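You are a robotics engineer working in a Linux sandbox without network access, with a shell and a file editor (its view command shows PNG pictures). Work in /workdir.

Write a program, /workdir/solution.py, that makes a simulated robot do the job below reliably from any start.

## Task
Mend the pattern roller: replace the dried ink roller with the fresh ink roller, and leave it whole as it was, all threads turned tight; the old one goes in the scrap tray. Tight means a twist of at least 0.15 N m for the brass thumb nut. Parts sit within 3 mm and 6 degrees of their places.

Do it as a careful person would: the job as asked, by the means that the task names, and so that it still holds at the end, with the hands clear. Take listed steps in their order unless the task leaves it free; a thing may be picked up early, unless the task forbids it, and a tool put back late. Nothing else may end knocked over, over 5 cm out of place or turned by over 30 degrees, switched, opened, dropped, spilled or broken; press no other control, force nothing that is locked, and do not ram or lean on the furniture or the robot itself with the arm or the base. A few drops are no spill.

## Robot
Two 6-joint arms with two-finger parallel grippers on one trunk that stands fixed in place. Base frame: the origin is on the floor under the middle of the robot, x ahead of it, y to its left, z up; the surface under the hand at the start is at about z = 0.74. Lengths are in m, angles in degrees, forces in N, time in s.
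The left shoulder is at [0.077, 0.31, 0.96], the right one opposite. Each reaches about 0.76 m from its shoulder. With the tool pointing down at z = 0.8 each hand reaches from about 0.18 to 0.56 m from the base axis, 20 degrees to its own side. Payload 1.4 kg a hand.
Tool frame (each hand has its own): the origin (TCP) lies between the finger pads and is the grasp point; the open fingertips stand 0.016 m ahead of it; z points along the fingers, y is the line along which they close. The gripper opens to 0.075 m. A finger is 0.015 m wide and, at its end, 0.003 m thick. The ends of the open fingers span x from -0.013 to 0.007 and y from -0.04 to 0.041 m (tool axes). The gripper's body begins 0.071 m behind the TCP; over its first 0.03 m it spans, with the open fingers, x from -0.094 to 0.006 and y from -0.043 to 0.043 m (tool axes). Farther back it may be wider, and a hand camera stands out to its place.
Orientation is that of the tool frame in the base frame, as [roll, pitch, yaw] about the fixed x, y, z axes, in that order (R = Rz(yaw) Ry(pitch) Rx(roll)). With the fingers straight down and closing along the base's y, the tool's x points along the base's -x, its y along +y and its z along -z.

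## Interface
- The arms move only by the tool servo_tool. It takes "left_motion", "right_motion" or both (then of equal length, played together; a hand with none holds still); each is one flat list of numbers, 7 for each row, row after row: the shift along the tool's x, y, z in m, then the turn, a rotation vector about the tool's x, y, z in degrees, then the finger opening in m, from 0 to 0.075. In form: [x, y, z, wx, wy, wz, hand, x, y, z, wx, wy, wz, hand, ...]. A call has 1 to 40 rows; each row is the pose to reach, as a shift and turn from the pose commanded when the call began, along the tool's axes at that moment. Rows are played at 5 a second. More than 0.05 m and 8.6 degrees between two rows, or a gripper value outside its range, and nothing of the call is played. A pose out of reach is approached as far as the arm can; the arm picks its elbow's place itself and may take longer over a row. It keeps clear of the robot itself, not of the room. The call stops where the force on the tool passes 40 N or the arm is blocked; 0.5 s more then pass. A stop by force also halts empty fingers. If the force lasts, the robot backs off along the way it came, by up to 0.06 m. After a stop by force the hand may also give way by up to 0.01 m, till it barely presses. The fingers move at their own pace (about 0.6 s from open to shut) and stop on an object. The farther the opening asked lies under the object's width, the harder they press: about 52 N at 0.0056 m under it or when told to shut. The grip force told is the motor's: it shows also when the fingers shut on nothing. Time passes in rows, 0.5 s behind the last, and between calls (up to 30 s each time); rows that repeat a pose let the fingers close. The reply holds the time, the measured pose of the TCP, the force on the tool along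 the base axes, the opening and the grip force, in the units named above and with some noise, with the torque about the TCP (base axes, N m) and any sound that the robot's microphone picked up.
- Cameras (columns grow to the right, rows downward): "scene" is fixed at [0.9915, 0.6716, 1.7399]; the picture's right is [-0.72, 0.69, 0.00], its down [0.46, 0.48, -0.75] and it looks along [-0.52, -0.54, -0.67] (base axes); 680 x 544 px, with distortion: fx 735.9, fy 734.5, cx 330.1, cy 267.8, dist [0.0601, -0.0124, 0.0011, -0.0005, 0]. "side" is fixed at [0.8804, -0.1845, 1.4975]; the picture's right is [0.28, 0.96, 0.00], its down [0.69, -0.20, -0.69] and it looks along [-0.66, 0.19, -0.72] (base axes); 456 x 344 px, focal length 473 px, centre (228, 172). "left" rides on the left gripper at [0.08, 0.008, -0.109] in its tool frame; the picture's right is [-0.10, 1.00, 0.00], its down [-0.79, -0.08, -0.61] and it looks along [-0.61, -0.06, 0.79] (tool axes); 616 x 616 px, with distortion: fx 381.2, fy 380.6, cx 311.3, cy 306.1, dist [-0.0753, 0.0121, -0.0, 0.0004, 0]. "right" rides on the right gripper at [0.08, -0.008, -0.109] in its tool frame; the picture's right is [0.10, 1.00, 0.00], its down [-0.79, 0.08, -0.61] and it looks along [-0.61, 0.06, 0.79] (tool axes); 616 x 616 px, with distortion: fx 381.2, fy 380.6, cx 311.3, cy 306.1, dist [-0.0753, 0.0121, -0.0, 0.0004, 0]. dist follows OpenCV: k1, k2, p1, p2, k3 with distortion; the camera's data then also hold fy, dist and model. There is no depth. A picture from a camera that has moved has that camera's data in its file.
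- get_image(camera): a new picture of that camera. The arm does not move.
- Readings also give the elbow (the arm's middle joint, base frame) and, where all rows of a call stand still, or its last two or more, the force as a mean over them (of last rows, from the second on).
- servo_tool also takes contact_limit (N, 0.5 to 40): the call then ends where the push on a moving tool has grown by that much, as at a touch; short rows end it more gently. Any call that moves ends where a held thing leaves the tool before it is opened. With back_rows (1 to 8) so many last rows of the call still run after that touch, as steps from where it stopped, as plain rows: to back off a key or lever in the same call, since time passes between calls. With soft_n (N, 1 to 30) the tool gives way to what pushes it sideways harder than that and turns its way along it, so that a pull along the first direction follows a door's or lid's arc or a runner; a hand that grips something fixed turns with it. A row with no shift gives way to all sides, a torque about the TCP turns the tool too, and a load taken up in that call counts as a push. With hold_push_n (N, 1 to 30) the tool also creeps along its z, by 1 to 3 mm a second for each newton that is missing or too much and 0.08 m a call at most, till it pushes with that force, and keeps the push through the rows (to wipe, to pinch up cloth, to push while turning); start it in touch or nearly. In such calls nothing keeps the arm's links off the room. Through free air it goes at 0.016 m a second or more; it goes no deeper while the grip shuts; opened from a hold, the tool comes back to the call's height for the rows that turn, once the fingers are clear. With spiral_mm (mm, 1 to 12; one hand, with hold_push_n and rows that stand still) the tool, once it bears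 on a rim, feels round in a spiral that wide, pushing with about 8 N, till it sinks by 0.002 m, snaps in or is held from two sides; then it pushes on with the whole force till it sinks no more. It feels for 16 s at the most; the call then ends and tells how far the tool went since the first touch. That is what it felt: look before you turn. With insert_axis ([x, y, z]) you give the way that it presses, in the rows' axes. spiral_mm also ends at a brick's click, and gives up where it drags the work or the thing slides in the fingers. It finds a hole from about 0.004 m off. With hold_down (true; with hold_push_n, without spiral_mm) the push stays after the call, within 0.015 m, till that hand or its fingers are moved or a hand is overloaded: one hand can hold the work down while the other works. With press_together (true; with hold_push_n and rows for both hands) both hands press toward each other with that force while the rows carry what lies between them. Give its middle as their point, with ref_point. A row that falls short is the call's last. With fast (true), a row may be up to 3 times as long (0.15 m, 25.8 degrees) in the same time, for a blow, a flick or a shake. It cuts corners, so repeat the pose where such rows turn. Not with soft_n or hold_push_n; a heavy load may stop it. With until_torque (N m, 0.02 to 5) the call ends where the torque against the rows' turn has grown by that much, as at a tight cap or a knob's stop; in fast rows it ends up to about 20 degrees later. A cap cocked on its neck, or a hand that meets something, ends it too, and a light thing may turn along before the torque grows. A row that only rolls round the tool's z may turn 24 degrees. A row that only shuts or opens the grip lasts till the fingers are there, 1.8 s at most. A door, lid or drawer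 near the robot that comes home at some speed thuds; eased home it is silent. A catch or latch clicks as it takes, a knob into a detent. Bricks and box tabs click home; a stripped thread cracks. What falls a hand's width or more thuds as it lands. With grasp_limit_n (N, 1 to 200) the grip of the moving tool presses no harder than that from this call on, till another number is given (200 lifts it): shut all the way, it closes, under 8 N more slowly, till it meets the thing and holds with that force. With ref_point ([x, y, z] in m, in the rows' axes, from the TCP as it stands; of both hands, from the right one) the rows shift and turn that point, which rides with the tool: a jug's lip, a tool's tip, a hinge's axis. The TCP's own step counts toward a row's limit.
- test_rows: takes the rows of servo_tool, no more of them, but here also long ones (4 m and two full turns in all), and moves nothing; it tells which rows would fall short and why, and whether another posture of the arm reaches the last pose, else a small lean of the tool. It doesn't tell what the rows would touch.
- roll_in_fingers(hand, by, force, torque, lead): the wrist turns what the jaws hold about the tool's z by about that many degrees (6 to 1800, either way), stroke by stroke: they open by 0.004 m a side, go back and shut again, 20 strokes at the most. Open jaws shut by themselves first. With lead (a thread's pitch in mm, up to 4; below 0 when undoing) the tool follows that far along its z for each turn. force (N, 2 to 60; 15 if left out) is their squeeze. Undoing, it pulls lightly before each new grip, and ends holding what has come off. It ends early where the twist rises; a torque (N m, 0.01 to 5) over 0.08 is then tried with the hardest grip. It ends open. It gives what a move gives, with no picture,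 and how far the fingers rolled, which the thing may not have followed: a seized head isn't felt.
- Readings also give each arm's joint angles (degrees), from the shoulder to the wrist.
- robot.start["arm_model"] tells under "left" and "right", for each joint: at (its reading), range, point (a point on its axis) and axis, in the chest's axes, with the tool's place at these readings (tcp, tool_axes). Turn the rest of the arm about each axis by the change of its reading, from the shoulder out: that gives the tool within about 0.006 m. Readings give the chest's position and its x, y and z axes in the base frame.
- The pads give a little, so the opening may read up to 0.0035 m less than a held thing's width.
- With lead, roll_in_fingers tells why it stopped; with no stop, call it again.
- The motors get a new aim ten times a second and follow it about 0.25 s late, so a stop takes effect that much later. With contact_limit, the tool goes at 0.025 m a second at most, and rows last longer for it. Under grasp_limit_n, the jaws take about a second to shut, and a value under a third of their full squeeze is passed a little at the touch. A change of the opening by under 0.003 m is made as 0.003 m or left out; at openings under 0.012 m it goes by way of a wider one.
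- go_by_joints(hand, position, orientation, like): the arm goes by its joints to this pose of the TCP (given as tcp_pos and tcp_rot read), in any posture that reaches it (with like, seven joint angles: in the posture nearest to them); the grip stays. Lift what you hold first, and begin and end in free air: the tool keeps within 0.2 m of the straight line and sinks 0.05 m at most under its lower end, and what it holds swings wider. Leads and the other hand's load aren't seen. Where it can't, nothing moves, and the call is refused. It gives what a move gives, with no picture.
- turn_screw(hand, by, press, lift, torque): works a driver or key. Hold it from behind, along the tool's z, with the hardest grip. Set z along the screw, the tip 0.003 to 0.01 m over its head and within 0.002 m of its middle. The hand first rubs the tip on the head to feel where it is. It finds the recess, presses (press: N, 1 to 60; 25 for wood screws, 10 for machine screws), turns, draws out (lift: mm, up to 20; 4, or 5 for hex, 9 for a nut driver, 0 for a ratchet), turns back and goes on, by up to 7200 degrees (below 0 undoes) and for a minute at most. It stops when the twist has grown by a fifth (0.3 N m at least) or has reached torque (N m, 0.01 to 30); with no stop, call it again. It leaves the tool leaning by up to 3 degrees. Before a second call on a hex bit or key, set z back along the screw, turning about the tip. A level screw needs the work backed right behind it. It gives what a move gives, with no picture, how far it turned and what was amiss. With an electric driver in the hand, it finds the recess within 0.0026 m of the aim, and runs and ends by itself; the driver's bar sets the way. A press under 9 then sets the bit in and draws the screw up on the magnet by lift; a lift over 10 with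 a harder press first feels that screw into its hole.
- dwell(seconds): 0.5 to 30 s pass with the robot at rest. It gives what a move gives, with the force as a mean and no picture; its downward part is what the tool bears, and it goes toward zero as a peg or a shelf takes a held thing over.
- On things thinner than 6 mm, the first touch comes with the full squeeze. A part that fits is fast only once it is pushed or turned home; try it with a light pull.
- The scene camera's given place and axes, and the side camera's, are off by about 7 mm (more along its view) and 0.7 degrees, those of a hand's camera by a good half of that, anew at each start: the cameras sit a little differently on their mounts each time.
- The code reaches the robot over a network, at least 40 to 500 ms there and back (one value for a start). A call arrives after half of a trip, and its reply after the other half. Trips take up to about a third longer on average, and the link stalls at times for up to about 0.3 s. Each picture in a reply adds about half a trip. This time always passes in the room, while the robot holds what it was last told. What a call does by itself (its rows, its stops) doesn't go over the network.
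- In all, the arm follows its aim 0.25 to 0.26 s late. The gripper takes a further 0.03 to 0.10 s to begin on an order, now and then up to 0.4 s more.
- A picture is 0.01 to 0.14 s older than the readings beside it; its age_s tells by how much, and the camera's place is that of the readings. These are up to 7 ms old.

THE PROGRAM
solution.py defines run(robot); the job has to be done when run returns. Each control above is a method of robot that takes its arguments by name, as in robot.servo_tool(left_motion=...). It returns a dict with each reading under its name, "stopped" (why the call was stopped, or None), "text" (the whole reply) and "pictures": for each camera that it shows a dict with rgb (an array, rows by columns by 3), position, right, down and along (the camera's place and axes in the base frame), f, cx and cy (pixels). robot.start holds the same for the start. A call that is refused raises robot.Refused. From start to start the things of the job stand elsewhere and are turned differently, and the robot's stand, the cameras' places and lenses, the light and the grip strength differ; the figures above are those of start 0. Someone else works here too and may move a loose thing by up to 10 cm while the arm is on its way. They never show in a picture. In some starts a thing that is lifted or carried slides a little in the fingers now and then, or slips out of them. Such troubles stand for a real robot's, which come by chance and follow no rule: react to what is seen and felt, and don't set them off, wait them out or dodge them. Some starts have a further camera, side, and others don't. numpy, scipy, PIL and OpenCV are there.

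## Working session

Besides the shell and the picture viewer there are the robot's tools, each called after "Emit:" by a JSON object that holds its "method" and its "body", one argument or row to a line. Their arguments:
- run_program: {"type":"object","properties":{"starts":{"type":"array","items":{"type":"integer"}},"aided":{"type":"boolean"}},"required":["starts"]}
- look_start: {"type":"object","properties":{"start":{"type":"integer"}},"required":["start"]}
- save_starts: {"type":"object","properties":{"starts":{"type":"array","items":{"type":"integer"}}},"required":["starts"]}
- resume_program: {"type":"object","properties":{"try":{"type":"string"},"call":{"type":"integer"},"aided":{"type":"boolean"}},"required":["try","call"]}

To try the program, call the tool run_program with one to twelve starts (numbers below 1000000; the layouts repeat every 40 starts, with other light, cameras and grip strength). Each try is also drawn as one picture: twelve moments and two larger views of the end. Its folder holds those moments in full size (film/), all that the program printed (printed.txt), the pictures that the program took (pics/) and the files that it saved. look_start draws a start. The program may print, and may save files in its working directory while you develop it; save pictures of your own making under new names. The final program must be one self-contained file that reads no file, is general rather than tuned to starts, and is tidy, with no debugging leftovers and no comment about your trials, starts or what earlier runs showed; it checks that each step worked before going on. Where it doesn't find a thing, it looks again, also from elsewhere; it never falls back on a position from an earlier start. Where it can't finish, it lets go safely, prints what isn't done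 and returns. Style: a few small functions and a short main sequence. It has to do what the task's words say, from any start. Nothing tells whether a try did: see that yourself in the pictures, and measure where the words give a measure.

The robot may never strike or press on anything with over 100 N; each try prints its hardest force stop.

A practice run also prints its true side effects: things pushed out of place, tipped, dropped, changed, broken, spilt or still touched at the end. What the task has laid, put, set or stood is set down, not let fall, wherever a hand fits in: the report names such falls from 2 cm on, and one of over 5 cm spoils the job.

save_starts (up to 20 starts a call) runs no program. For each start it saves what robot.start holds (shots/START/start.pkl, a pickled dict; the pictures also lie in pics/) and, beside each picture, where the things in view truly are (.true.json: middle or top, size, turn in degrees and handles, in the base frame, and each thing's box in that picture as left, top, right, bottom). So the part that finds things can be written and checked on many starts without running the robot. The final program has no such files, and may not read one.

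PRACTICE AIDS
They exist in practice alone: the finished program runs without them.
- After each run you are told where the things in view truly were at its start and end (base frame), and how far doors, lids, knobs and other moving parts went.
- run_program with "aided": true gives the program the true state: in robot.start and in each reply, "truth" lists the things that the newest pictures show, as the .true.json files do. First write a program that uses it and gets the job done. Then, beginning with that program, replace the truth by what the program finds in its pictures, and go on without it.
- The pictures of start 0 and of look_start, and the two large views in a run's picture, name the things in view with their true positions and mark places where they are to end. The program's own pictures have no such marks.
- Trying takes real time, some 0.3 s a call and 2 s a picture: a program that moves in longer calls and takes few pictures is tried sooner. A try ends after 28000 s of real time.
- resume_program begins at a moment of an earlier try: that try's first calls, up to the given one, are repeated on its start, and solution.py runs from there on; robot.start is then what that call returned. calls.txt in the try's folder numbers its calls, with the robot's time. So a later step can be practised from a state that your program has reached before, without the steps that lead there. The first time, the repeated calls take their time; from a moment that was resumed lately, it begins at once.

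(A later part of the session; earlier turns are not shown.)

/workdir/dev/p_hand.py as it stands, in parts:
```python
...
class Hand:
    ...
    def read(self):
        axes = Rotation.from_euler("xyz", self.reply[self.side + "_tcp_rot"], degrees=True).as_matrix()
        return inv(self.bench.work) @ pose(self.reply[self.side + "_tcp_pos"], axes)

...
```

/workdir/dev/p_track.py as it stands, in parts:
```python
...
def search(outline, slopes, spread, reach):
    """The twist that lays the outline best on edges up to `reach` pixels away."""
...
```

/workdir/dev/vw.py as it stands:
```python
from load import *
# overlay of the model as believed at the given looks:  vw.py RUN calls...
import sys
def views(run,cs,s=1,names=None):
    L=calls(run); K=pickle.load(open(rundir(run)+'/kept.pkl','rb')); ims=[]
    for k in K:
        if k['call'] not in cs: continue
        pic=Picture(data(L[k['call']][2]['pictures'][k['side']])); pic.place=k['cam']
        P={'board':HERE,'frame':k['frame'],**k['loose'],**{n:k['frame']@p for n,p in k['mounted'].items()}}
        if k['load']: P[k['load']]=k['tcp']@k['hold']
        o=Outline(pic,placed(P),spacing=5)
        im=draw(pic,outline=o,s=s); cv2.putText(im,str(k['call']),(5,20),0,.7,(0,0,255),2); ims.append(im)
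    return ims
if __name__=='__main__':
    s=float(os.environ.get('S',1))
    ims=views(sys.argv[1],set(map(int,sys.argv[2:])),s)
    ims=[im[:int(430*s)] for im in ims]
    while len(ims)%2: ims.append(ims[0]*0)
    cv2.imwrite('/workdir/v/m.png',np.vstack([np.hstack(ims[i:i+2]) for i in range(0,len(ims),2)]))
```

```bash
cd /workdir && cat dev/mont.py; python3 - <<'E'
import cv2,numpy as np
d='runs/018_start76/pics/'
ims=[cv2.imread(d+f)[:440] for f in ('005_left.png','012_right.png','015_right.png','019_right.png')]
cv2.imwrite('v/m.png',np.vstack([np.hstack(ims[:2]),np.hstack(ims[2:])]))
E
```

```text
import sys,cv2,numpy as np,glob,os
def mont(ims,cols,out,scale=1):
    ims=[cv2.resize(i,None,fx=scale,fy=scale,interpolation=cv2.INTER_AREA if scale<1 else cv2.INTER_CUBIC) if scale!=1 else i for i in ims]
    h=max(i.shape[0] for i in ims);w=max(i.shape[1] for i in ims)
    ims=[cv2.copyMakeBorder(i,0,h-i.shape[0],0,w-i.shape[1],0) for i in ims]
    while len(ims)%cols: ims.append(np.zeros_like(ims[0]))
    cv2.imwrite(out,np.vstack([np.hstack(ims[i:i+cols]) for i in range(0,len(ims),cols)]))
if __name__=='__main__':
    ims=[]
    for f in sys.argv[4:]:
        im=cv2.imread(f); cv2.putText(im,os.path.basename(f)[:-4],(5,20),0,0.7,(0,255,255),2); ims.append(im)
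    mont(ims,int(sys.argv[2]),sys.argv[1],float(sys.argv[3]))
```

View /workdir/v/m.png

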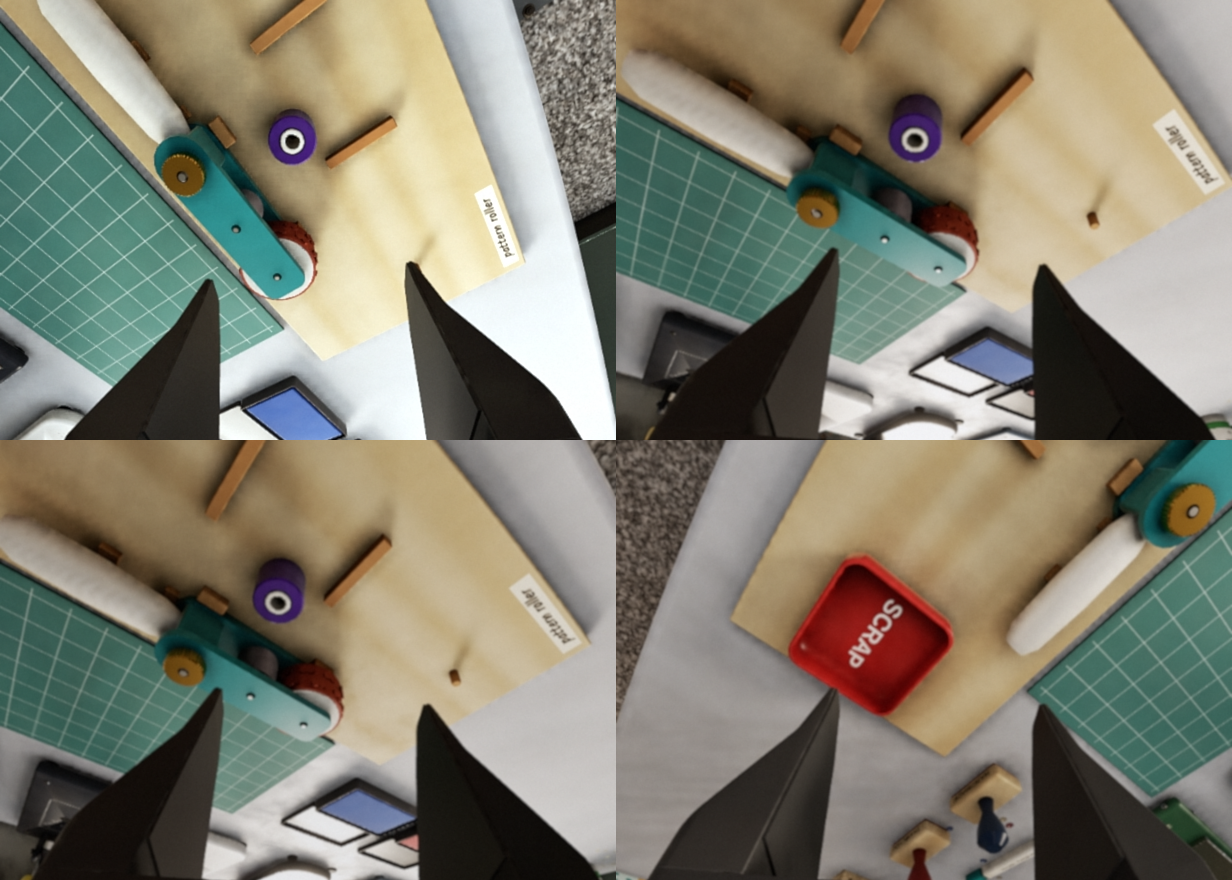

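```bash
cd /workdir && grep -v '   fit' runs/018_start61/notes.txt | awk '$1<=145' | cut -c1-190 | head -120
```

```text
  0   0s board 0.72
  3   8s calibrate left 0.99 [-4.67  6.28  0.15 -0.15  0.11  0.17]
  4   8s board 0.87
  5   8s look left [ 4.11 19.55 -2.58  2.33 -0.53  1.8 ] pinch [-38.21  32.3  141.67] frame [0.14 0.15 0.01]
  8  19s calibrate right 0.82 [-1.52  1.42 -2.19  0.15 -0.11 -0.11]
  9  19s board 0.78
 10  19s look right [ 4.45  9.64 -7.64 -0.13  2.09 -3.44] pinch [-90.48  13.05 110.5 ] frame [0.29 0.04 0.1 ]
 10  19s    spot fresh 0.98 [ -74.2 -109.9   12.7   72.     0. ] T(-74,-109,13 -150/0)
 10  19s strokes left 29 [-100.   40.]
 13  34s look left [-1.92 23.01 -4.22  3.4   1.1   1.95] pinch [ -3.91 -40.21  82.74] frame [-0.36  0.18 -0.06]
 15  36s look left [-2.09 22.72 -4.92  3.44  1.24  2.  ] pinch [ -1.03 -43.38  62.91] frame [-0.38  0.26 -0.06]
 20  47s stroke 38.84 [ 3.5 -1.5  3.5] [-0.01 -0.02  0.02] 22.20 60.10 -> [-4.8  5.3 -0.8] [ 0.1   0.05 -0.03] 22.20 59.80 0.39 T(0,-44,48 52/1)
 23  51s look left [-3.51 20.35 -4.59  3.31  1.14  1.75] pinch [ -0.69 -46.38  57.07] frame [-0.64 -0.16  0.33]
 26  59s stroke 39.00 [-4.6  1.8  1. ] [ 0.02 -0.06 -0.01] 22.60 59.80 -> [-6.3  3.7 -0.5] [ 0.15  0.1  -0.03] 22.60 59.60 0.77 T(0,-43,50 -169/1)
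 29  63s look left [-3.35 20.73 -4.33  3.36  1.11  1.77] pinch [  0.62 -44.05  58.22] frame [-0.57 -0.25  0.53]
 34  73s stroke 38.77 [-3.   1.5  0.4] [-0.01  0.01  0.01] 22.20 59.60 -> [-1.6  0.2  0.5] [ 0.13  0.07 -0.06] 22.20 60.20 1.16 T(1,-43,51 -31/2)
 37  77s look left [-3.03 20.95 -4.49  3.36  1.14  1.8 ] pinch [  1.12 -44.64  57.56] frame [-0.42 -0.49  0.78]
 41  87s stroke 39.15 [-1.7  1.7  1.2] [ 0.03 -0.04  0.02] 22.20 59.90 -> [-6.4  5.1 -1.2] [ 0.06  0.06 -0.01] 22.20 60.00 1.54 T(0,-44,50 111/1)
 44  91s look left [-3.7  20.51 -4.35  3.3   1.19  1.74] pinch [  0.82 -45.3   58.52] frame [-0.63 -0.34  0.69]
 48 100s stroke 38.99 [-0.9 -0.3  1.1] [-0.07  0.    0.02] 22.60 60.10 -> [-4.2  4.1  0.3] [ 0.14  0.1  -0.07] 22.60 60.00 1.93 T(0,-43,52 -111/2)
 51 104s look left [-3.64 20.4  -4.69  3.36  1.12  1.81] pinch [  0.82 -45.39  58.16] frame [-0.53 -0.23  0.63]
 54 112s stroke 38.90 [ 4.2 -1.8  2.7] [ 0.04 -0.05  0.05] 22.20 60.00 -> [-1.4  0.7  0.3] [ 0.25  0.08 -0.02] 22.20 59.40 2.32 T(1,-43,52 26/2)
 57 116s look left [-3.53 20.51 -4.35  3.31  1.22  1.79] pinch [  1.19 -44.07  59.6 ] frame [-0.24 -0.27  0.62]
 61 125s stroke 38.89 [ 3.6 -1.9  3.6] [ 0.07 -0.08  0.02] 22.60 59.60 -> [-6.2  4.7 -1.2] [ 0.01  0.07 -0.07] 22.60 59.90 2.70 T(0,-44,52 167/1)
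 64 129s look left [-3.38 20.77 -4.74  3.35  1.19  1.82] pinch [  1.71 -44.27  58.8 ] frame [-0.15 -0.4   0.52]
 67 137s stroke 38.97 [ 3.6 -0.9  1.7] [ 0.03 -0.04  0.  ] 22.60 60.10 -> [-2.6  2.1 -0.9] [ 0.2   0.05 -0.08] 22.60 59.90 3.09 T(1,-44,53 -56/2)
 70 141s look left [-3.27 20.61 -4.5   3.3   1.19  1.79] pinch [  1.03 -44.86  60.24] frame [ 0.   -0.19  0.65]
 74 150s stroke 38.73 [ 1.5 -0.4  1.7] [ 0.13 -0.04  0.09] 22.20 60.20 -> [-6.   4.  -0.1] [ 0.23  0.05 -0.04] 22.20 59.50 3.47 T(1,-43,53 83/2)
 77 154s look left [-3.26 20.76 -4.63  3.38  1.2   1.81] pinch [  1.96 -43.91  59.72] frame [-0.01 -0.25  0.61]
 81 163s stroke 39.16 [ 4.5 -2.   2.2] [0.08 0.08 0.02] 22.60 60.20 -> [-5.2  3.9 -1. ] [ 0.05  0.08 -0.07] 22.60 59.90 3.86 T(1,-44,53 -138/1)
 84 167s look left [-3.42 20.64 -4.61  3.39  1.25  1.74] pinch [  1.4  -45.53  60.64] frame [0.06 0.07 0.52]
 87 175s stroke 38.84 [ 2.1 -1.3  2.4] [ 0.03 -0.07  0.03] 22.20 59.60 -> [ 1.5 -2.4  1.7] [ 0.26  0.08 -0.01] 22.20 60.90 4.25 T(1,-44,54 -1/1)
 90 179s look left [-3.47 20.53 -4.58  3.33  1.22  1.74] pinch [  0.46 -44.98  60.59] frame [ 0.01 -0.28  0.64]
 94 188s stroke 39.11 [ 4.6 -1.7  0. ] [0.04 0.01 0.01] 22.60 60.10 -> [-5.4  5.  -2.1] [ 0.01  0.11 -0.09] 22.60 59.70 4.63 T(1,-43,54 138/2)
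 97 192s look left [-3.35 21.05 -4.67  3.36  1.3   1.82] pinch [  1.36 -43.92  61.27] frame [-0.68  0.18  0.54]
100 200s stroke 39.21 [ 5.2 -1.7 -0.2] [0.05 0.04 0.  ] 22.60 60.20 -> [-5.4  4.6 -2.9] [-0.06  0.07 -0.03] 22.60 59.50 5.02 T(1,-44,54 -83/1)
103 204s look left [-3.45 20.38 -4.65  3.39  1.29  1.72] pinch [ -0.07 -45.    61.79] frame [-0.64  0.13  0.55]
106 213s stroke 39.09 [-4.4  2.2 -0.1] [0.01 0.02 0.01] 22.20 60.30 -> [-6.  5. -1.] [-0.01  0.09 -0.04] 22.20 60.00 5.40 T(1,-43,55 55/2)
109 217s look left [-3.22 20.66 -4.84  3.29  1.31  1.75] pinch [  0.9  -43.74  61.52] frame [-0.88  0.44  0.48]
112 224s stroke 38.69 [ 4.  -2.1  1.6] [ 0.01  0.07 -0.04] 22.60 60.00 -> [-6.2  4.   0.1] [ 0.11  0.11 -0.04] 22.60 60.00 5.79 T(0,-43,54 -166/1)
115 228s look left [-3.14 20.97 -4.6   3.39  1.34  1.78] pinch [  0.27 -44.63  62.05] frame [-0.69  0.76  0.13]
118 236s stroke 39.61 [-2.1  0.7  0.6] [0.03 0.03 0.01] 22.60 60.60 -> [-4.6  4.6 -0.2] [-0.04  0.   -0.04] 22.20 59.90 6.18 T(2,-44,55 -27/3)
121 240s look left [-3.56 20.55 -4.83  3.27  1.23  1.72] pinch [ -0.36 -44.17  61.83] frame [-0.72  0.27  0.6 ]
124 248s stroke 39.55 [-4.2  2.2  0.2] [ 0.01 -0.02  0.01] 22.20 60.50 -> [-5.8  4.3 -0.5] [-0.07  0.03 -0.01] 22.20 60.10 6.39 T(3,-44,56 113/3)
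127 252s look left [-3.52 20.48 -4.51  3.36  1.25  1.78] pinch [  0.54 -44.19  62.44] frame [-0.64  0.56  0.07]
130 260s stroke 39.56 [ 2.8 -0.8  0. ] [0.02 0.03 0.03] 22.60 59.80 -> [-4.8  4.5  0.2] [-0.03  0.   -0.04] 22.60 60.30 6.39 T(10,-44,60 -110/3)
133 264s look left [-3.16 20.94 -4.71  3.3   1.32  1.76] pinch [  0.55 -43.25  61.74] frame [-0.78  0.55 -0.08]
135 268s stroke -99.91 [ 1.  -0.1  0.3] [ 0.02  0.   -0.03] 0.00 40.70 -> [ 1.  -0.1  0.3] [ 0.02  0.   -0.03] 0.00 40.70 6.00 T(60,-41,-1 -82/0)
138 271s look left [-2.94 21.3  -4.7   3.39  1.3   1.82] pinch [  0.96 -43.69  80.95] frame [-0.69  0.57 -0.09]
138 271s    seated nut 0 [0. 0. 0. 0. 0. 0.] z 50.30 T(60,-41,-1 -82/0) T(1,-48,26 -90/0)
141 278s look left [ 0.12 20.16 -2.5   1.72  0.34  2.51] pinch [-15.97 -45.36 127.71] frame [-0.24  0.56  0.  ]
141 278s    seated nut 0 [0. 0. 0. 0. 0. 0.] z 50.30 T(60,-41,-1 -82/0) T(1,-48,26 -90/0)
141 278s    spot nut 0.80 [  61.7  -41.9   -4.  -149.6    0. ] T(60,-41,-1 -82/0)
142 278s    track fresh 0.98 [ -74.2 -109.5   12.7  146.7    0. ] T(-74,-109,13 -150/0)
142 278s    spot tray 0.89 [ -75.9 -216.7   12.    -0.1    0. ] T(-75,-216,12 -90/0)
142 278s plan plate left [-90.   22.    5.5  -2.   22.    0. ] put -90.00 22.00 [-90.  -20.   10.7   0.    0. ] (41,)
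144 285s look left [-1.8  20.65 -3.19  2.95  1.2   1.97] pinch [-1.9  -0.81 84.86] frame [-0.39  0.79 -0.08]
```

```bash
cd /workdir && for r in runs/017_* runs/018_*; do echo "== $r"; grep -E 'strokes ' $r/notes.txt | head -2 | cut -c1-80; grep -B1 ' stroke ' $r/notes.txt >/dev/null; python3 - $r <<'E'
import sys,re
L=open(sys.argv[1]+'/notes.txt').read().split('\n'); last=None; seq=[]; grp=[]
for l in L:
    if ' look ' in l: last=l
    if ' strokes ' in l: grp.append([])
    if ' stroke ' in l and grp: grp[-1].append((last,l))
for g in grp[:1]+[x for x in grp[1:] if len(x)>5][:1]:
    if len(g)<5: continue
    print('   err',re.search(r'\[.*?\]',g[4][0]).group(0),' last:',' '.join(re.search(r'T\(.*',x[1]).group(0) for x in g[-5:]))
E
done
```

```text
== runs/017_start15
 13  24s strokes left 15 [-110.   60.]
320 608s strokes left 15 [-110.   60.]
   err [-15.41  10.25  -2.27   1.2    1.6    1.41]  last: T(1,-44,53 -28/0) T(1,-44,53 140/1) T(1,-45,53 -49/1) T(1,-44,53 121/1) T(1,-45,53 -71/1)
   err [-12.62  10.75  -1.98   0.24   1.1    1.59]  last: T(0,-45,50 -154/1) T(0,-45,48 37/0) T(0,-45,48 -131/0) T(0,-45,47 59/0) T(0,-44,47 -75/0)
== runs/017_start23
 10  19s strokes right 15 [-65. 115.]
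417 840s strokes right 15 [-65. 115.]
   err [-13.68  12.23  -2.83   0.83   0.85  -3.33]  last: T(-1,-45,52 91/0) T(-1,-44,53 -89/0) T(-1,-44,53 91/1) T(-1,-44,53 -87/1) T(-1,-45,53 94/2)
   err [-18.04  11.56  -2.9    0.19   1.84  -2.92]  last: T(1,-45,49 -107/1) T(1,-45,48 73/1) T(2,-45,48 -107/1) T(1,-45,48 74/1) T(1,-45,47 67/0)
== runs/017_start27
 10  18s strokes left 15 [-115.   65.]
316 567s strokes left 15 [-115.   65.]
   err [ 4.77  3.55 -1.27  0.22 -2.   -5.62]  last: T(0,-44,53 82/1) T(-1,-44,53 -99/0) T(-1,-43,54 81/1) T(-1,-43,55 -99/1) T(-1,-43,54 78/1)
   err [-0.5   7.34 -2.12  1.09  0.55 -5.63]  last: T(0,-43,49 -96/0) T(0,-43,48 84/0) T(1,-43,47 -96/0) T(0,-43,47 85/0) T(0,-43,47 71/0)
== runs/017_start31
 10  21s strokes left 15 [-115.   65.]
322 679s strokes left 15 [-115.   65.]
   err [-11.44   4.21  -0.32   0.55  -1.43   3.42]  last: T(1,-45,53 78/0) T(1,-45,53 -102/0) T(1,-45,53 77/1) T(1,-45,53 -103/1) T(2,-45,55 80/1)
   err [-4.9   2.45 -0.32 -0.69 -3.55  3.48]  last: T(0,-45,49 -98/1) T(0,-45,48 82/0) T(0,-45,48 -98/0) T(0,-45,47 83/0) T(0,-45,47 76/0)
== runs/018_start42
 10  19s strokes left 15 [-115.   65.]
266 503s strokes left 15 [-115.   65.]
   err [ 2.33 -3.55 -0.13  1.58 -2.75 -2.01]  last: T(1,-44,53 79/0) T(1,-44,53 -102/1) T(1,-43,55 78/1) T(1,-43,54 -100/2) T(1,-43,54 80/1)
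   err [ 2.1  -1.84 -0.42  1.37 -1.81 -2.14]  last: T(0,-45,49 -97/1) T(1,-45,48 83/1) T(0,-45,48 -97/1) T(0,-45,47 83/1) T(0,-45,47 72/1)
== runs/018_start44
 10  22s strokes right 15 [-70. 110.]
286 611s strokes right 15 [-70. 110.]
   err [ 2.82 -8.74 -0.53 -0.84 -2.14  1.33]  last: T(1,-44,53 87/1) T(1,-45,53 -93/0) T(1,-45,53 86/0) T(1,-44,53 -94/1) T(0,-44,53 86/1)
   err [ 1.43 -7.73 -0.18 -1.39 -2.36  1.27]  last: T(0,-45,49 -83/1) T(0,-46,49 98/1) T(0,-45,49 -82/0) T(0,-45,47 98/0) T(1,-45,47 83/0)
== runs/018_start49
 10  18s strokes left 15 [-115.   65.]
286 545s strokes left 15 [-115.   65.]
   err [-0.6  37.75 -9.65  5.08  4.47  0.72]  last: T(1,-45,53 79/1) T(1,-45,53 -101/1) T(1,-44,53 79/1) T(1,-44,54 -101/1) T(1,-45,53 79/1)
   err [ 2.24 38.64 -8.45  4.87  4.12  0.68]  last: T(0,-45,49 -98/0) T(0,-45,48 82/0) T(0,-45,47 -98/0) T(0,-45,47 82/0) T(1,-44,47 68/0)
== runs/018_start51
 10  20s strokes left 15 [-115.   65.]
282 552s strokes left 15 [-115.   65.]
   err [-2.78  7.6  -4.38  1.48  1.72 -1.44]  last: T(1,-44,52 85/0) T(0,-44,53 -96/0) T(0,-43,53 83/0) T(0,-43,54 -97/0) T(0,-43,55 83/0)
   err [-3.93 10.06 -4.17  2.09  2.64 -1.39]  last: T(0,-45,48 -96/0) T(0,-45,48 84/0) T(0,-45,47 -96/0) T(0,-45,47 84/0) T(0,-44,47 72/0)
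== runs/018_start53
 10  21s strokes left 15 [-115.   65.]
357 779s strokes left 15 [-115.   65.]
   err [-3.17 -2.5  -5.49  0.56  3.57  0.24]  last: T(1,-44,52 -96/1) T(1,-44,53 83/1) T(1,-44,53 -98/0) T(0,-43,54 80/1) T(0,-43,53 -99/0)
== runs/018_start61
 10  19s strokes left 29 [-100.   40.]
   err [-3.7  20.51 -4.35  3.3   1.19  1.74]  last: T(0,-43,54 -166/1) T(2,-44,55 -27/3) T(3,-44,56 113/3) T(10,-44,60 -110/3) T(60,-41,-1 -82/0)
== runs/018_start69
 10  20s strokes left 15 [-110.   70.]
272 559s strokes left 15 [-110.   70.]
   err [-10.01  17.63  -4.35   0.23   4.85   0.69]  last: T(1,-45,53 84/0) T(1,-45,53 -96/0) T(1,-45,54 84/0) T(1,-45,53 -96/0) T(1,-45,53 84/0)
   err [-8.22 18.57 -3.92  0.18  4.78  0.9 ]  last: T(0,-45,50 -94/1) T(0,-45,48 86/1) T(0,-45,48 -94/1) T(0,-45,47 86/0) T(1,-45,47 75/0)
== runs/018_start76
```

```bash
cd /workdir && grep -v '   fit' runs/018_start61/notes.txt | awk '$1>=200 && $1<=326' | cut -c1-190 | grep -v '   load' | head -130
```

```text
200 367s    track fresh 0.98 [ -74.3 -109.6   12.7   98.9    0. ] T(-74,-109,13 -150/0)
200 367s    track tray 0.52 [ -76.5 -217.1   12.     0.2    0. ] T(-75,-216,12 -90/0)
200 367s plan fresh left [-90.  22.   5.   0.  22.   0.] put -90.00 22.00 [ 0.3 -0.  21.   0.1  0. ] (44,)
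204 375s look left [-3.81 22.63 -4.18  3.15  0.47  2.12] pinch [ -74.42 -108.23   61.62] frame [0.63 0.22 0.27]
204 375s    track fresh 0.96 [ -74.5 -110.    12.7  -23.2    0. ] T(-74,-109,13 -150/0)
206 378s look left [-3.15 23.43 -4.1   3.07  0.45  2.23] pinch [ -74.   -108.01   51.64] frame [0.65 0.24 0.29]
206 378s    track fresh 0.99 [ -74.6 -110.    12.7   23.4    0. ] T(-74,-109,13 -150/0)
208 382s look left [-2.97 23.25 -4.15  2.59  0.41  1.97] pinch [ -74.37 -108.15   19.11] frame [0.8  0.08 0.28]
208 382s    track fresh 0.97 [ -74.5 -110.3   12.7   70.7    0. ] T(-74,-109,13 -150/0)
210 386s gripped fresh [ 1.9 -1.4  0.8] [ 0.02 -0.01 -0.03] 28.10 16.60
211 386s look left [-2.14 24.4  -4.67  2.7   0.52  2.22] pinch [ -73.99 -109.64   16.31] frame [ 0.84 -0.14  0.29]
211 386s    track fresh 0.92 [ -74.3 -110.7   12.7   27.7    0. ] T(-73,-110,13 -150/0)
211 386s hold fresh [-0.27 -1.07 -3.6 ]
215 393s look left [-2.09 20.73 -2.72  3.14  1.14  1.99] pinch [ 0.75 -1.72 79.5 ] frame [-0.15 -0.06 -0.12]
215 393s post 0.69 48 [0.02 0.11]
217 397s look left [-2.44 20.87 -3.48  3.22  1.08  2.04] pinch [-0.98  1.78 59.35] frame [-0.2  -0.08 -0.1 ]
217 397s   align [ 0.9  -1.3   3.27 -0.11 -0.66  0.22] [1.8 1.8] T(-1,1,56 -150/1)
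219 400s look left [-1.84 22.04 -3.77  3.16  1.13  2.08] pinch [ 0.34  1.12 62.29] frame [-0.23 -0.13 -0.14]
219 400s   align [-0.39 -0.76  0.34  0.18 -0.09  0.23] [0.76 0.76] T(1,1,59 -150/0)
221 404s look left [-1.61 22.12 -2.99  3.11  1.09  2.11] pinch [ 1.42  0.48 64.68] frame [-0.25 -0.15 -0.16]
221 404s   align [-1.44 -0.18 -2.04  0.31  0.26  0.28] [1.52 1.52] T(2,0,61 -150/0)
223 407s look left [-1.77 21.87 -3.26  3.09  1.07  2.11] pinch [ 0.26  0.22 64.31] frame [-0.23 -0.13 -0.13]
223 407s   align [-0.25  0.07 -1.68  0.31  0.12 -0.05] [0.37 0.37] T(1,0,61 -150/0)
224 411s    short ["stopped in row 14 (left hand): the force on the tool changed by as much as was asked; the commanded pose now lies on the row's line, as far along as t"] [0.7 0.2 2. ] [ 0
225 411s look left [-1.4  22.16 -3.18  3.08  1.02  2.24] pinch [ 0.98 -0.2  52.19] frame [-0.23 -0.13 -0.16]
225 411s lowered [ 1.12 -0.66 28.13] [ 1.12 -0.66 28.13] [0.7 0.2 2. ] [ 0.05  0.04 -0.01] 28.10 16.70 T(1,-1,49 -150/0) T(1,-48,26 -90/0)
228 416s look left [-1.57 22.03 -3.25  3.07  1.15  2.21] pinch [ 0.68  0.09 60.42] frame [-0.07 -0.06 -0.21]
228 416s   align [-0.51  0.27  2.19  0.34  0.19 -0.08] [0.72 0.72] T(1,0,57 -150/0)
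229 419s    short ["stopped in row 11 (left hand): the force on the tool changed by as much as was asked; the commanded pose now lies on the row's line, as far along as t"] [-2.4  0.9 -0.3] 
230 419s look left [-1.47 22.42 -3.26  3.06  1.03  2.25] pinch [ 0.92 -0.14 52.22] frame [-0.12 -0.13 -0.23]
230 419s lowered [ 0.96 -0.58 28.17] [ 0.96 -0.58 28.17] [-2.4  0.9 -0.3] [0. 0. 0.] 28.10 16.60 T(1,-1,49 -150/0) T(1,-48,26 -90/0)
233 424s look left [-1.28 22.37 -3.16  3.07  1.07  2.25] pinch [ 0.48 -0.06 63.29] frame [-0.04 -0.03 -0.22]
233 424s   align [-0.26  0.46 -0.7   0.09  0.3  -0.02] [0.63 0.63] T(1,-1,60 -150/0)
234 428s    short ["stopped in row 13 (left hand): the force on the tool changed by as much as was asked; the commanded pose now lies on the row's line, as far along as t"] [-3.8  1.9  0.3] 
235 428s look left [-1.4  22.57 -2.88  3.08  1.02  2.25] pinch [ 1.   -0.56 53.29] frame [-0.05 -0.1  -0.24]
235 428s lowered [ 0.95 -0.94 29.23] [ 0.95 -0.94 29.23] [-3.8  1.9  0.3] [-0.06  0.   -0.03] 28.10 17.30 T(1,-1,50 -150/0) T(1,-48,26 -90/0)
238 433s look left [-1.62 21.84 -3.11  3.12  1.07  2.22] pinch [ 0.03 -0.18 60.94] frame [-0.07 -0.12 -0.24]
238 433s   align [0.14 0.5  1.64 0.07 0.27 0.01] [0.53 0.53] T(0,-1,58 -150/0)
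239 437s    short ["stopped in row 12 (left hand): the force on the tool changed by as much as was asked; the commanded pose now lies on the row's line, as far along as t"] [-1.5  0.2  1.2] 
240 437s look left [-1.59 22.17 -3.14  3.07  1.02  2.21] pinch [ 0.88 -0.64 52.22] frame [-0.1  -0.14 -0.25]
240 437s lowered [ 0.87 -0.95 28.18] [ 0.87 -0.95 28.18] [-1.5  0.2  1.2] [ 0.02  0.02 -0.02] 28.10 16.70 T(1,-1,49 -150/0) T(1,-48,26 -90/0)
243 442s look left [-2.15 21.06 -2.81  3.09  1.05  2.04] pinch [ 0.36 -0.33 63.04] frame [-0.05 -0.08 -0.18]
243 442s   align [-0.2   0.7  -0.47 -0.08  0.08  0.  ] [0.7 0.7] T(1,-1,60 -150/0)
244 445s    short ["stopped in row 12 (left hand): the force on the tool changed by as much as was asked; the commanded pose now lies on the row's line, as far along as t"] [-2.3  1.   1.4] 
245 445s look left [-1.91 21.69 -3.24  3.05  1.05  2.11] pinch [ 0.52 -0.42 52.21] frame [-0.06 -0.14 -0.2 ]
245 445s lowered [ 0.42 -0.71 28.15] [ 0.42 -0.71 28.15] [-2.3  1.   1.4] [-0.01  0.   -0.02] 28.10 17.20 T(1,-1,49 -150/0) T(1,-48,26 -90/0)
248 450s look left [-2.18 20.89 -3.12  3.17  1.02  2.01] pinch [-0.4   0.1  62.12] frame [ 0.04 -0.12 -0.24]
248 450s   align [ 0.62  0.22  0.42 -0.19 -0.16  0.01] [0.7 0.7] T(0,0,59 -150/0)
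249 452s    short ["stopped in row 4 (left hand): the force on the tool changed by as much as was asked; the commanded pose now lies on the row's line, as far along as th"] [ 2.3 -0.5  0.3] 
250 452s look left [-1.96 21.64 -3.51  3.11  1.11  2.05] pinch [ 0.65 -0.35 61.73] frame [ 0.05 -0.09 -0.24]
250 452s lowered [ 0.41 -0.67 37.66] [ 0.41 -0.67 37.66] [ 2.3 -0.5  0.3] [0.02 0.02 0.  ] 28.10 17.40 T(1,-1,59 -150/0) T(1,-48,26 -90/0)
253 456s look left [-2.11 20.81 -3.18  3.13  1.07  2.1 ] pinch [-0.03  0.12 63.66] frame [ 0.04 -0.04 -0.26]
253 456s   align [ 0.26  0.33 -1.06 -0.11 -0.04 -0.02] [0.4 0.4] T(0,0,60 -150/0)
254 460s    short ["stopped in row 13 (left hand): the force on the tool changed by as much as was asked; the commanded pose now lies on the row's line, as far along as t"] [-2.7  1.1  0.3] 
255 460s look left [-2.12 21.15 -3.34  3.09  1.11  2.07] pinch [ 0.38 -0.15 52.2 ] frame [-0.01 -0.12 -0.28]
255 460s lowered [ 0.19 -0.47 28.13] [ 0.19 -0.47 28.13] [-2.7  1.1  0.3] [ 0.01  0.   -0.01] 28.10 17.00 T(1,-1,49 -150/0) T(1,-48,26 -90/0)
258 465s look left [-2.06 20.82 -2.77  3.06  1.02  2.04] pinch [ 1.25 -0.66 63.68] frame [-0.01 -0.22 -0.28]
258 465s   align [-1.02  0.86 -1.1  -0.05  0.23  0.01] [1.39 1.39] T(2,-1,60 -150/0)
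260 469s look left [-2.1  21.02 -2.97  3.11  1.06  2.1 ] pinch [ 0.39 -0.08 61.67] frame [-0.03 -0.1  -0.3 ]
260 469s   align [-0.21  0.4   0.88 -0.1   0.05 -0.02] [0.43 0.43] T(1,0,58 -150/0)
261 475s    short ["stopped in row 27 (left hand): the force on the tool changed by as much as was asked; the commanded pose now lies on the row's line, as far along as t"] [ 2.1 -1.1  1.5] 
262 475s look left [-1.96 21.29 -3.28  3.15  1.09  2.  ] pinch [ 0.24  0.1  23.96] frame [ 0.13 -0.26 -0.19]
262 475s lowered [-0.06 -0.02 -0.1 ] [-0.06 -0.02 -0.1 ] [ 2.1 -1.1  1.5] [ 0.02 -0.04  0.02] 28.10 16.60 T(1,0,21 -150/0) T(1,-48,26 -90/0)
265 480s look left [-2.24 21.02 -4.01  3.14  1.08  2.12] pinch [ 0.74  0.04 54.43] frame [ 0.2  -0.17 -0.04]
265 480s    seated fresh 0.90 [-0.06  0.24  0.15 -0.36 -0.12  0.  ] z 21.15 T(1,0,21 -150/0) T(1,-48,26 -90/0)
266 480s    track tray 0.86 [ -76.1 -216.8   12.    -0.3    0. ] T(-75,-216,12 -90/0)
266 480s plan plate left [-90.   22.    5.5  -2.   22.    0. ] put -90.04 22.00 [ 0.2 -0.2 39.  -0.   0. ] (44,)
270 487s look left [-1.33 23.69 -2.35  3.34  0.74  2.09] pinch [-88.93 -19.53  55.45] frame [0.59 0.08 0.05]
270 487s    track plate 0.95 [-90.  -21.    9.6   0.1   3.4] T(-89,-22,11 -90/0)
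272 490s look left [-1.11 24.03 -2.76  3.48  0.85  2.04] pinch [-89.02 -20.62  27.32] frame [ 0.59 -0.12 -0.09]
272 490s    track plate 0.90 [-89.5 -19.2  11.7  -0.2   0.7] T(-89,-22,11 -90/0)
274 493s look left [-0.56 25.51 -3.48  3.25  0.94  2.25] pinch [-89.69 -18.77  12.09] frame [ 0.57 -0.04 -0.09]
274 493s    track plate 0.95 [-90.  -21.5   9.7   0.    5.4] T(-89,-22,11 -90/0)
278 501s gripped plate [-2.9  1.8  0.8] [-0.01  0.    0.02] 31.60 25.90
279 501s look left [-1.68 23.53 -3.15  3.45  0.88  1.85] pinch [-90.46 -25.32  15.68] frame [ 0.65 -0.08  0.01]
279 501s    track plate 0.83 [-90.9 -19.4  11.5  -0.2   0.4] T(-90,-22,11 -90/0)
279 501s hold plate [-0.48  5.93 -4.19]
282 506s look left [-2.99 20.2  -3.32  3.38  1.01  1.77] pinch [ 0.29 -7.69 72.61] frame [-0.03 -0.17 -0.26]
284 509s look left [-3.02 20.88 -4.12  3.49  1.17  1.71] pinch [-0.7  -5.02 60.73] frame [-0.09 -0.16 -0.23]
284 509s   align [ 0.97 -0.92  2.56 -0.26 -0.89 -0.14] [1.48 1.65] T(-1,-2,56 -90/1)
286 513s look left [-2.34 22.2  -4.41  3.42  1.08  1.88] pinch [ 0.15 -5.36 63.36] frame [-0.11 -0.17 -0.26]
286 513s   align [ 0.23 -0.62 -0.01  0.22 -0.01 -0.05] [0.59 0.62] T(0,-2,59 -90/0)
287 515s    short ["stopped in row 5 (left hand): the force on the tool changed by as much as was asked; the commanded pose now lies on the row's line, as far along as th"] [ 1.6 -0.6 -1. ] 
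288 515s look left [-2.91 21.48 -4.5   3.45  1.2   1.83] pinch [-0.04 -5.27 59.97] frame [-0.07 -0.19 -0.33]
288 515s lowered [-0.38  0.66 16.75] [-0.56  0.66 16.47] [ 1.6 -0.6 -1. ] [ 0.07 -0.01  0.  ] 31.60 25.90 T(0,-2,55 -90/0) T(1,-48,26 -90/0)
291 519s look left [-2.53 21.44 -4.21  3.43  1.16  1.83] pinch [ 0.95 -5.8  66.26] frame [-0.22 -0.2  -0.36]
291 519s   align [-0.67 -0.15 -2.85  0.25 -0.07 -0.18] [0.79 0.51] T(1,-3,62 -90/0)
293 523s look left [-2.17 21.93 -3.62  3.47  1.15  1.91] pinch [ 0.8  -5.72 66.54] frame [-0.19 -0.24 -0.42]
293 523s   align [-0.52 -0.27 -3.13  0.22 -0.12 -0.04] [0.56 0.5 ] T(1,-3,62 -90/0)
294 526s    short ["stopped in row 9 (left hand): the force on the tool changed by as much as was asked; the commanded pose now lies on the row's line, as far along as th"] [ 3.7 -1.9 -0.2] 
295 526s look left [-2.28 22.09 -4.26  3.47  1.11  1.97] pinch [ 0.08 -5.37 55.81] frame [-0.12 -0.21 -0.36]
295 526s lowered [-0.28  0.54 12.57] [-0.31  0.54 12.25] [ 3.7 -1.9 -0.2] [ 0.   -0.02  0.01] 31.60 25.70 T(0,-2,51 -90/0) T(1,-48,26 -90/0)
298 531s look left [-1.89 22.86 -4.19  3.45  1.15  1.91] pinch [ 0.29 -5.6  64.78] frame [-0.23 -0.25 -0.35]
298 531s   align [-0.05 -0.41 -1.38  0.24 -0.07 -0.  ] [0.34 0.34] T(1,-3,60 -90/0)
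299 534s    short ["stopped in row 11 (left hand): the force on the tool changed by as much as was asked; the commanded pose now lies on the row's line, as far along as t"] [ 5.  -1.3 -0.1] 
300 534s look left [-2.25 21.84 -4.07  3.47  1.19  1.94] pinch [ 0.11 -5.41 48.59] frame [-0.1  -0.16 -0.41]
300 534s lowered [-0.21  0.49  5.38] [-0.35  0.49  5.08] [ 5.  -1.3 -0.1] [-0.02  0.05  0.04] 31.60 25.60 T(0,-2,44 -90/0) T(1,-48,26 -90/0)
303 539s look left [-2.14 22.32 -4.17  3.42  1.16  1.96] pinch [ 0.53 -5.72 64.29] frame [-0.05 -0.29 -0.45]
303 539s   align [-0.12 -0.35 -0.92  0.17 -0.17 -0.12] [0.34 0.3 ] T(1,-3,60 -90/0)
304 543s    short ["stopped in row 14 (left hand): the force on the tool changed by as much as was asked; the commanded pose now lies on the row's line, as far along as t"] [ 3.9 -2.1 -1.1] 
305 543s look left [-1.91 22.54 -4.53  3.43  1.17  2.  ] pinch [ 0.26 -5.29 45.02] frame [ 0.07 -0.2  -0.58]
305 543s lowered [-0.07  0.7   1.75] [-0.52  0.7   1.69] [ 3.9 -2.1 -1.1] [ 0.01  0.03 -0.02] 31.60 25.70 T(0,-2,40 -90/0) T(1,-48,26 -90/0)
308 547s look left [-1.87 21.99 -3.16  3.33  1.12  1.92] pinch [ 2.82 -6.86 86.32] frame [ 0.18 -0.35 -0.44]
308 547s    seated plate 0.86 [-0.48  0.68  0.34  0.12  0.01  0.07] z 39.34 T(0,-2,39 -90/0) T(1,-48,26 -90/0)
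309 547s    track tray 0.88 [ -76.5 -216.8   12.    -0.2    0. ] T(-75,-216,12 -90/0)
309 547s plan nut left [-10.   29.    3.6   0.   29.    0. ] put -10.00 29.00 [ -0.2 -45.   53.3  -0.4   0. ] (39,)
312 557s look left [-1.77 15.68 -3.54  0.53  0.13  1.73] pinch [ 60.73 -47.32  44.45] frame [-1.07 -0.42 -0.87]
312 557s    track nut 0.87 [ 62.1 -44.   -4.  134.    0. ] T(60,-41,-1 -82/0)
314 560s look left [-1.43 16.94 -3.34  0.45 -0.21  1.63] pinch [ 61.87 -42.21  22.37] frame [-1.6 -0.1 -1.1]
314 560s    track nut 0 [ 62.1 -44.   -4.  134.    0. ] T(60,-41,-1 -82/0)
317 564s look left [-1.9  16.21 -3.26  0.75  0.1   1.23] pinch [ 12.6  -51.86 117.49] frame [-1.27 -0.06 -1.34]
317 564s    spot nut 0.96 [ 59.3 -42.6  -4.   11.6   0. ] T(60,-41,-1 -82/0)
318 564s    track tray 0.84 [ -78.  -216.9   12.    -0.5    0. ] T(-75,-216,12 -90/0)
318 564s plan nut left [-10.   36.    3.6   0.   36.    0. ] put -10.00 36.00 [ -2.3 -44.7  53.3  -1.3   0. ] (35,)
321 572s look left [-1.67 15.36 -2.38 -0.07 -0.37  1.24] pinch [ 59.83 -42.72  46.97] frame [-0.81 -0.02 -1.15]
321 572s    track nut 0 [ 59.3 -42.6  -4.   11.6   0. ] T(60,-41,-1 -82/0)
324 575s look left [-0.61 16.7  -3.27  0.81 -0.86  2.43] pinch [ 12.05 -49.33 113.94] frame [-0.38 -0.3  -0.28]
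324 575s    spot nut 0.96 [ 62.9 -41.8  -4.  124.    0. ] T(60,-41,-1 -82/0)
325 575s    track tray 0.84 [ -75.5 -217.1   12.    -0.1    0. ] T(-75,-216,12 -90/0)
325 575s plan nut right [-10.   36.    3.6   0.   36.    0. ] put -10.00 36.00 [ -0.6 -45.   53.3  -0.3   0. ] (36,)
```

```bash
cd /workdir && grep -v '   fit' runs/018_start53/notes.txt | awk '($1>=120 && $1<=136) || ($1>=250 && $1<=300)' | cut -c1-200 | head -130
```

```text
120 282s gripped nut [ 1.  -0.2  0.6] [0.01 0.04 0.01] 22.90 26.20
121 282s look left [-2.19 -0.26 -7.57  1.25  4.08 -0.3 ] pinch [ -0.76 -44.07  58.04] frame [-0.58  0.67  0.33]
121 282s hold nut [ 0.44  0.04 -5.64]
122 282s    load nut 1.00 1.00 74 [-0.98 -0.19 -0.6   0.06 -0.16 -0.02] tilt 0.18
122 282s look left [-2.67 -0.38 -7.4   1.34  3.74 -0.27] pinch [ -1.2  -44.18  58.23] frame [-0.63  0.61  0.24]
122 282s    lifted? [0. 0. 0.] T(1,-44,53 -99/0) T(1,-48,26 -89/0)
124 285s    load nut 1.00 0.99 73 [ 0.    0.01 -0.03  0.04  0.11 -0.02] tilt 0.38
124 285s look left [-2.68 -0.08 -7.68  1.43  3.67 -0.24] pinch [ -1.59 -44.16  59.06] frame [-0.64  0.56  0.25]
124 285s    lifted? [0.   0.85 0.05] T(0,-44,54 -99/0) T(1,-48,26 -89/0)
126 288s    load nut 1.00 1.00 73 [ 0.01 -0.01  0.    0.04 -0.09 -0.02] tilt 0.43
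126 288s look left [-2.71  0.05 -7.98  1.47  3.62 -0.23] pinch [ -1.83 -44.11  62.05] frame [-0.64  0.59  0.23]
126 288s    lifted? [0.   3.84 0.08] T(0,-44,57 -99/0) T(1,-48,26 -89/0)
130 295s    short ['stopped in row 4 (left hand): the held thing left the tool; the commanded pose is now the measured one'] [ 1.5 -1.6  0.8] [ 0.05 -0.02  0.  ] 4.20 0.00
130 295s SLIP nut T(-47,-106,5 -78/0)
133 299s look left [ 1.12  1.42 -8.62  2.15  4.03 -0.23] pinch [ -47.41 -107.72   75.65] frame [-0.44  0.71  0.4 ]
133 299s    track nut 0 [ -46.9 -101.5   39.8   47.5   15.9] T(-47,-106,5 -78/0)
135 303s look left [ 0.89  0.77 -8.97  2.22  3.91 -0.23] pinch [ -66.65 -112.91  117.71] frame [-0.5   0.77  0.43]
135 303s    spot nut 0.80 [ -45.7 -106.6    2.7 -179.    78. ] T(-47,-106,5 -78/0)
136 303s    track fresh 0.99 [-56.4 -48.3  12.7 160.2   0. ] T(-56,-48,13 66/0)
136 303s    track tray 0.98 [ -77.  -217.1   12.     0.2    0. ] T(-75,-216,12 -90/0)
136 303s plan plate left [-90.   15.    5.5  -2.   15.    0. ] put -90.00 15.00 [-98.  -30.   10.7   0.    0. ] (38,)
250 521s look left [-3.34 -3.84 -6.2   0.32  3.78 -0.13] pinch [ 0.24 -0.77 71.01] frame [0.01 0.59 0.5 ]
250 521s    seated plate 0.98 [0.57 0.22 0.57 0.25 0.03 0.08] z 39.57 T(1,-2,39 -89/0) T(0,-48,26 -90/0)
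251 521s    track tray 0.98 [ -77.1 -217.1   12.     0.5    0. ] T(-75,-216,12 -90/0)
251 521s plan nut right [  1.    22.     7.     0.   -28.    27.99] put 150.00 28.00 [ -50. -110.    5.    0.    0.] (27,)
256 537s look right [ -2.25 -18.25  -1.89   0.3    0.26  -1.85] pinch [ -44.   -107.66   51.38] frame [0.38 0.74 0.62]
256 537s    track nut 0.70 [ -45.7 -106.4    3.7 -171.4   83.5] T(-47,-106,5 -78/0)
258 541s look right [ -3.8  -16.9   -1.82   0.1    0.51  -1.8 ] pinch [ -44.9  -107.67   28.94] frame [0.42 0.5  0.79]
258 541s    track nut 0.66 [ -46.1 -106.5    4.6   13.6   83.1] T(-47,-106,5 -78/0)
260 544s look right [ -4.13 -17.38  -1.81   0.16   0.68  -1.75] pinch [ -43.7  -108.93   11.37] frame [0.34 0.29 0.85]
260 544s    track nut 0.90 [ -49.5 -107.7    6.    18.    69. ] T(-47,-106,5 -78/0)
261 544s    track tray 0.99 [ -76.8 -217.3   12.     0.3    0. ] T(-75,-216,12 -90/0)
261 544s plan nut left [18.02 15.    7.    0.   15.   90.  ] put 10.00 15.00 [ -50. -110.    5.    0.    0.] (23,)
265 560s look left [ 0.65  2.35 -7.33  1.84  4.11 -0.1 ] pinch [ -44.08 -102.39   48.76] frame [0.41 0.52 0.77]
265 560s    track nut 0.69 [ -44.2 -105.5    2.5   17.3   83.8] T(-47,-106,5 -78/0)
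266 560s    track tray 0.99 [ -76.8 -217.3   12.     0.2    0. ] T(-75,-216,12 -90/0)
268 564s look left [ 0.8   1.51 -8.81  2.19  3.98 -0.12] pinch [ -57.54 -108.03  115.19] frame [0.28 0.53 0.87]
268 564s    spot nut 0.72 [ -47.6 -106.3    6.7 -155.9   77.9] T(-47,-106,5 -78/0)
269 564s    track tray 0.99 [ -76.9 -217.2   12.     0.2    0. ] T(-75,-216,12 -90/0)
269 564s plan nut right [ 24.13  29.     7.     0.   -28.    20.93] put 130.00 28.00 [ -50. -110.    5.    0.    0.] (35,)
273 580s look right [ -3.68 -18.89  -2.28   0.31   1.23  -1.74] pinch [ -45.07 -110.72   49.24] frame [0.3  0.4  0.75]
273 580s    track nut 0.73 [ -54.6 -112.    12.2   34.    78.6] T(-47,-106,5 -78/0)
275 584s look right [ -5.28 -17.96  -2.93   0.22   1.31  -1.56] pinch [ -55.13 -114.65   28.81] frame [0.59 0.73 1.06]
275 584s    track nut 0.90 [ -49.7 -108.8    6.2   38.5   63.3] T(-47,-106,5 -78/0)
276 584s    track tray 1.00 [ -76.9 -217.2   12.     0.3    0. ] T(-75,-216,12 -90/0)
276 584s plan nut left [-141.46   15.      7.      0.    -28.     20.28] put -150.00 28.00 [ -50. -110.    5.    0.    0.] (40,)
280 601s look left [ 1.88  0.22 -6.59  1.15  3.7   0.4 ] pinch [ -46.18 -110.28   50.9 ] frame [0.48 0.32 0.72]
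280 601s    track nut 0.69 [ -43.3 -104.1   12.2   34.6   79.7] T(-47,-106,5 -78/0)
281 601s    track tray 0.99 [ -77.  -217.4   12.    -0.     0. ] T(-75,-216,12 -90/0)
281 601s plan nut left [-145.39   22.      7.      0.    -28.     29.66] put -150.00 28.00 [ -50. -110.    5.    0.    0.] (27,)
285 608s look left [-3.52  1.83 -8.54  0.67  3.1   0.27] pinch [ -19.67 -123.33   52.96] frame [0.32 0.28 0.74]
285 608s    track nut 0.72 [ -42.  -105.    11.9 -156.2   88.4] T(-47,-106,5 -78/0)
286 611s    short ['stopped in row 4 (left hand): the force on the tool passed its limit at 40 N (the readings are from after the stop); the commanded pose is now the mea', 'row 4 (row 4: joint 4 at i
287 613s    short ['stopped in row 4 (left hand): the force on the tool passed its limit at 40 N (the readings are from after the stop); the commanded pose is now the mea'] [-4.3  3.2 -2.2] [0.01 0.01
288 613s    track tray 0 [ -82.8 -218.    16.7   -0.1    3.1] T(-75,-216,12 -90/0)
288 613s    spot tray 0.81 [ -97.6 -221.3   14.5   89.6    3.4] T(-75,-216,12 -90/0)
288 613s plan nut right [ 23.84  36.     7.     0.   -28.    24.42] put 130.00 28.00 [ -50. -110.    5.    0.    0.] (36,)
289 618s    short ['stopped in row 2 (left hand): the force on the tool passed its limit at 40 N (the readings are from after the stop); the commanded pose is now the mea'] [-4.8  3.1 -2.8] [ 0.02 -0.
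293 633s BLIND right [ -5.28 -17.96  -2.93   0.22   1.31  -1.56] pinch [ -35.88 -108.15   53.69] frame [0.32 0.28 0.74]
293 633s    track nut 0 [ -43.1 -102.8    9.1   32.4   75.9] T(-47,-106,5 -78/0)
296 639s look right [ 27.61 -10.65  -1.57  -2.65  10.49  -0.65] pinch [-20.94 -99.13 124.82] frame [ 0.83 -1.63  1.8 ]
296 639s    spot nut 0.83 [ -39.5 -107.4    5.    80.5    0. ] T(-47,-106,5 -78/0)
297 639s    track tray 0.82 [ -98.4 -219.4   13.9   93.4    4.2] T(-75,-216,12 -90/0)
297 639s plan nut right [10.  15.   3.6  0.  15.   0. ] put 10.00 15.00 [  2.2 -46.3  53.3   1.8   0. ] (43,)
300 647s BLIND right [ 27.61 -10.65  -1.57  -2.65  10.49  -0.65] pinch [ -34.23 -108.57   49.63] frame [ 0.83 -1.63  1.8 ]
300 647s    track nut 0.93 [ -30.2 -101.8    6.3   17.5   13.7] T(-47,-106,5 -78/0)
```

```bash
cd /workdir/dev && S=1.0 python3 vw.py 018_start53 258 275 285 296 && grep -n -E '^ *(28[0-9]|29[0-9]|30[0-9])' ../runs/018_start53/calls.txt | cut -c1-250 | head -20; cat ../runs/018_start53/printed.txt | tail -30
```

```text
280:280 601.6 s get_image
281:281 602.3 s get_image
282:282 605.5 s servo_tool
283:283 607.1 s servo_tool
284:284 608.9 s servo_tool
285:285 609.2 s get_image
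286:286 611.5 s servo_tool
287:287 613.5 s servo_tool
288:288 613.8 s get_image
289:289 618.6 s servo_tool
290:290 626.8 s servo_tool
291:291 631.9 s servo_tool
292:292 633.8 s servo_tool
293:293 634.1 s get_image
294:294 636.3 s servo_tool
295:295 639.3 s servo_tool
296:296 639.6 s get_image
297:297 641.1 s get_image
298:298 645.1 s servo_tool
299:299 647.1 s servo_tool
The thumb nut slipped out of the fingers.
The thumb nut slipped out of the fingers.
Not finished: the thumb nut could not be brought to its place.
```

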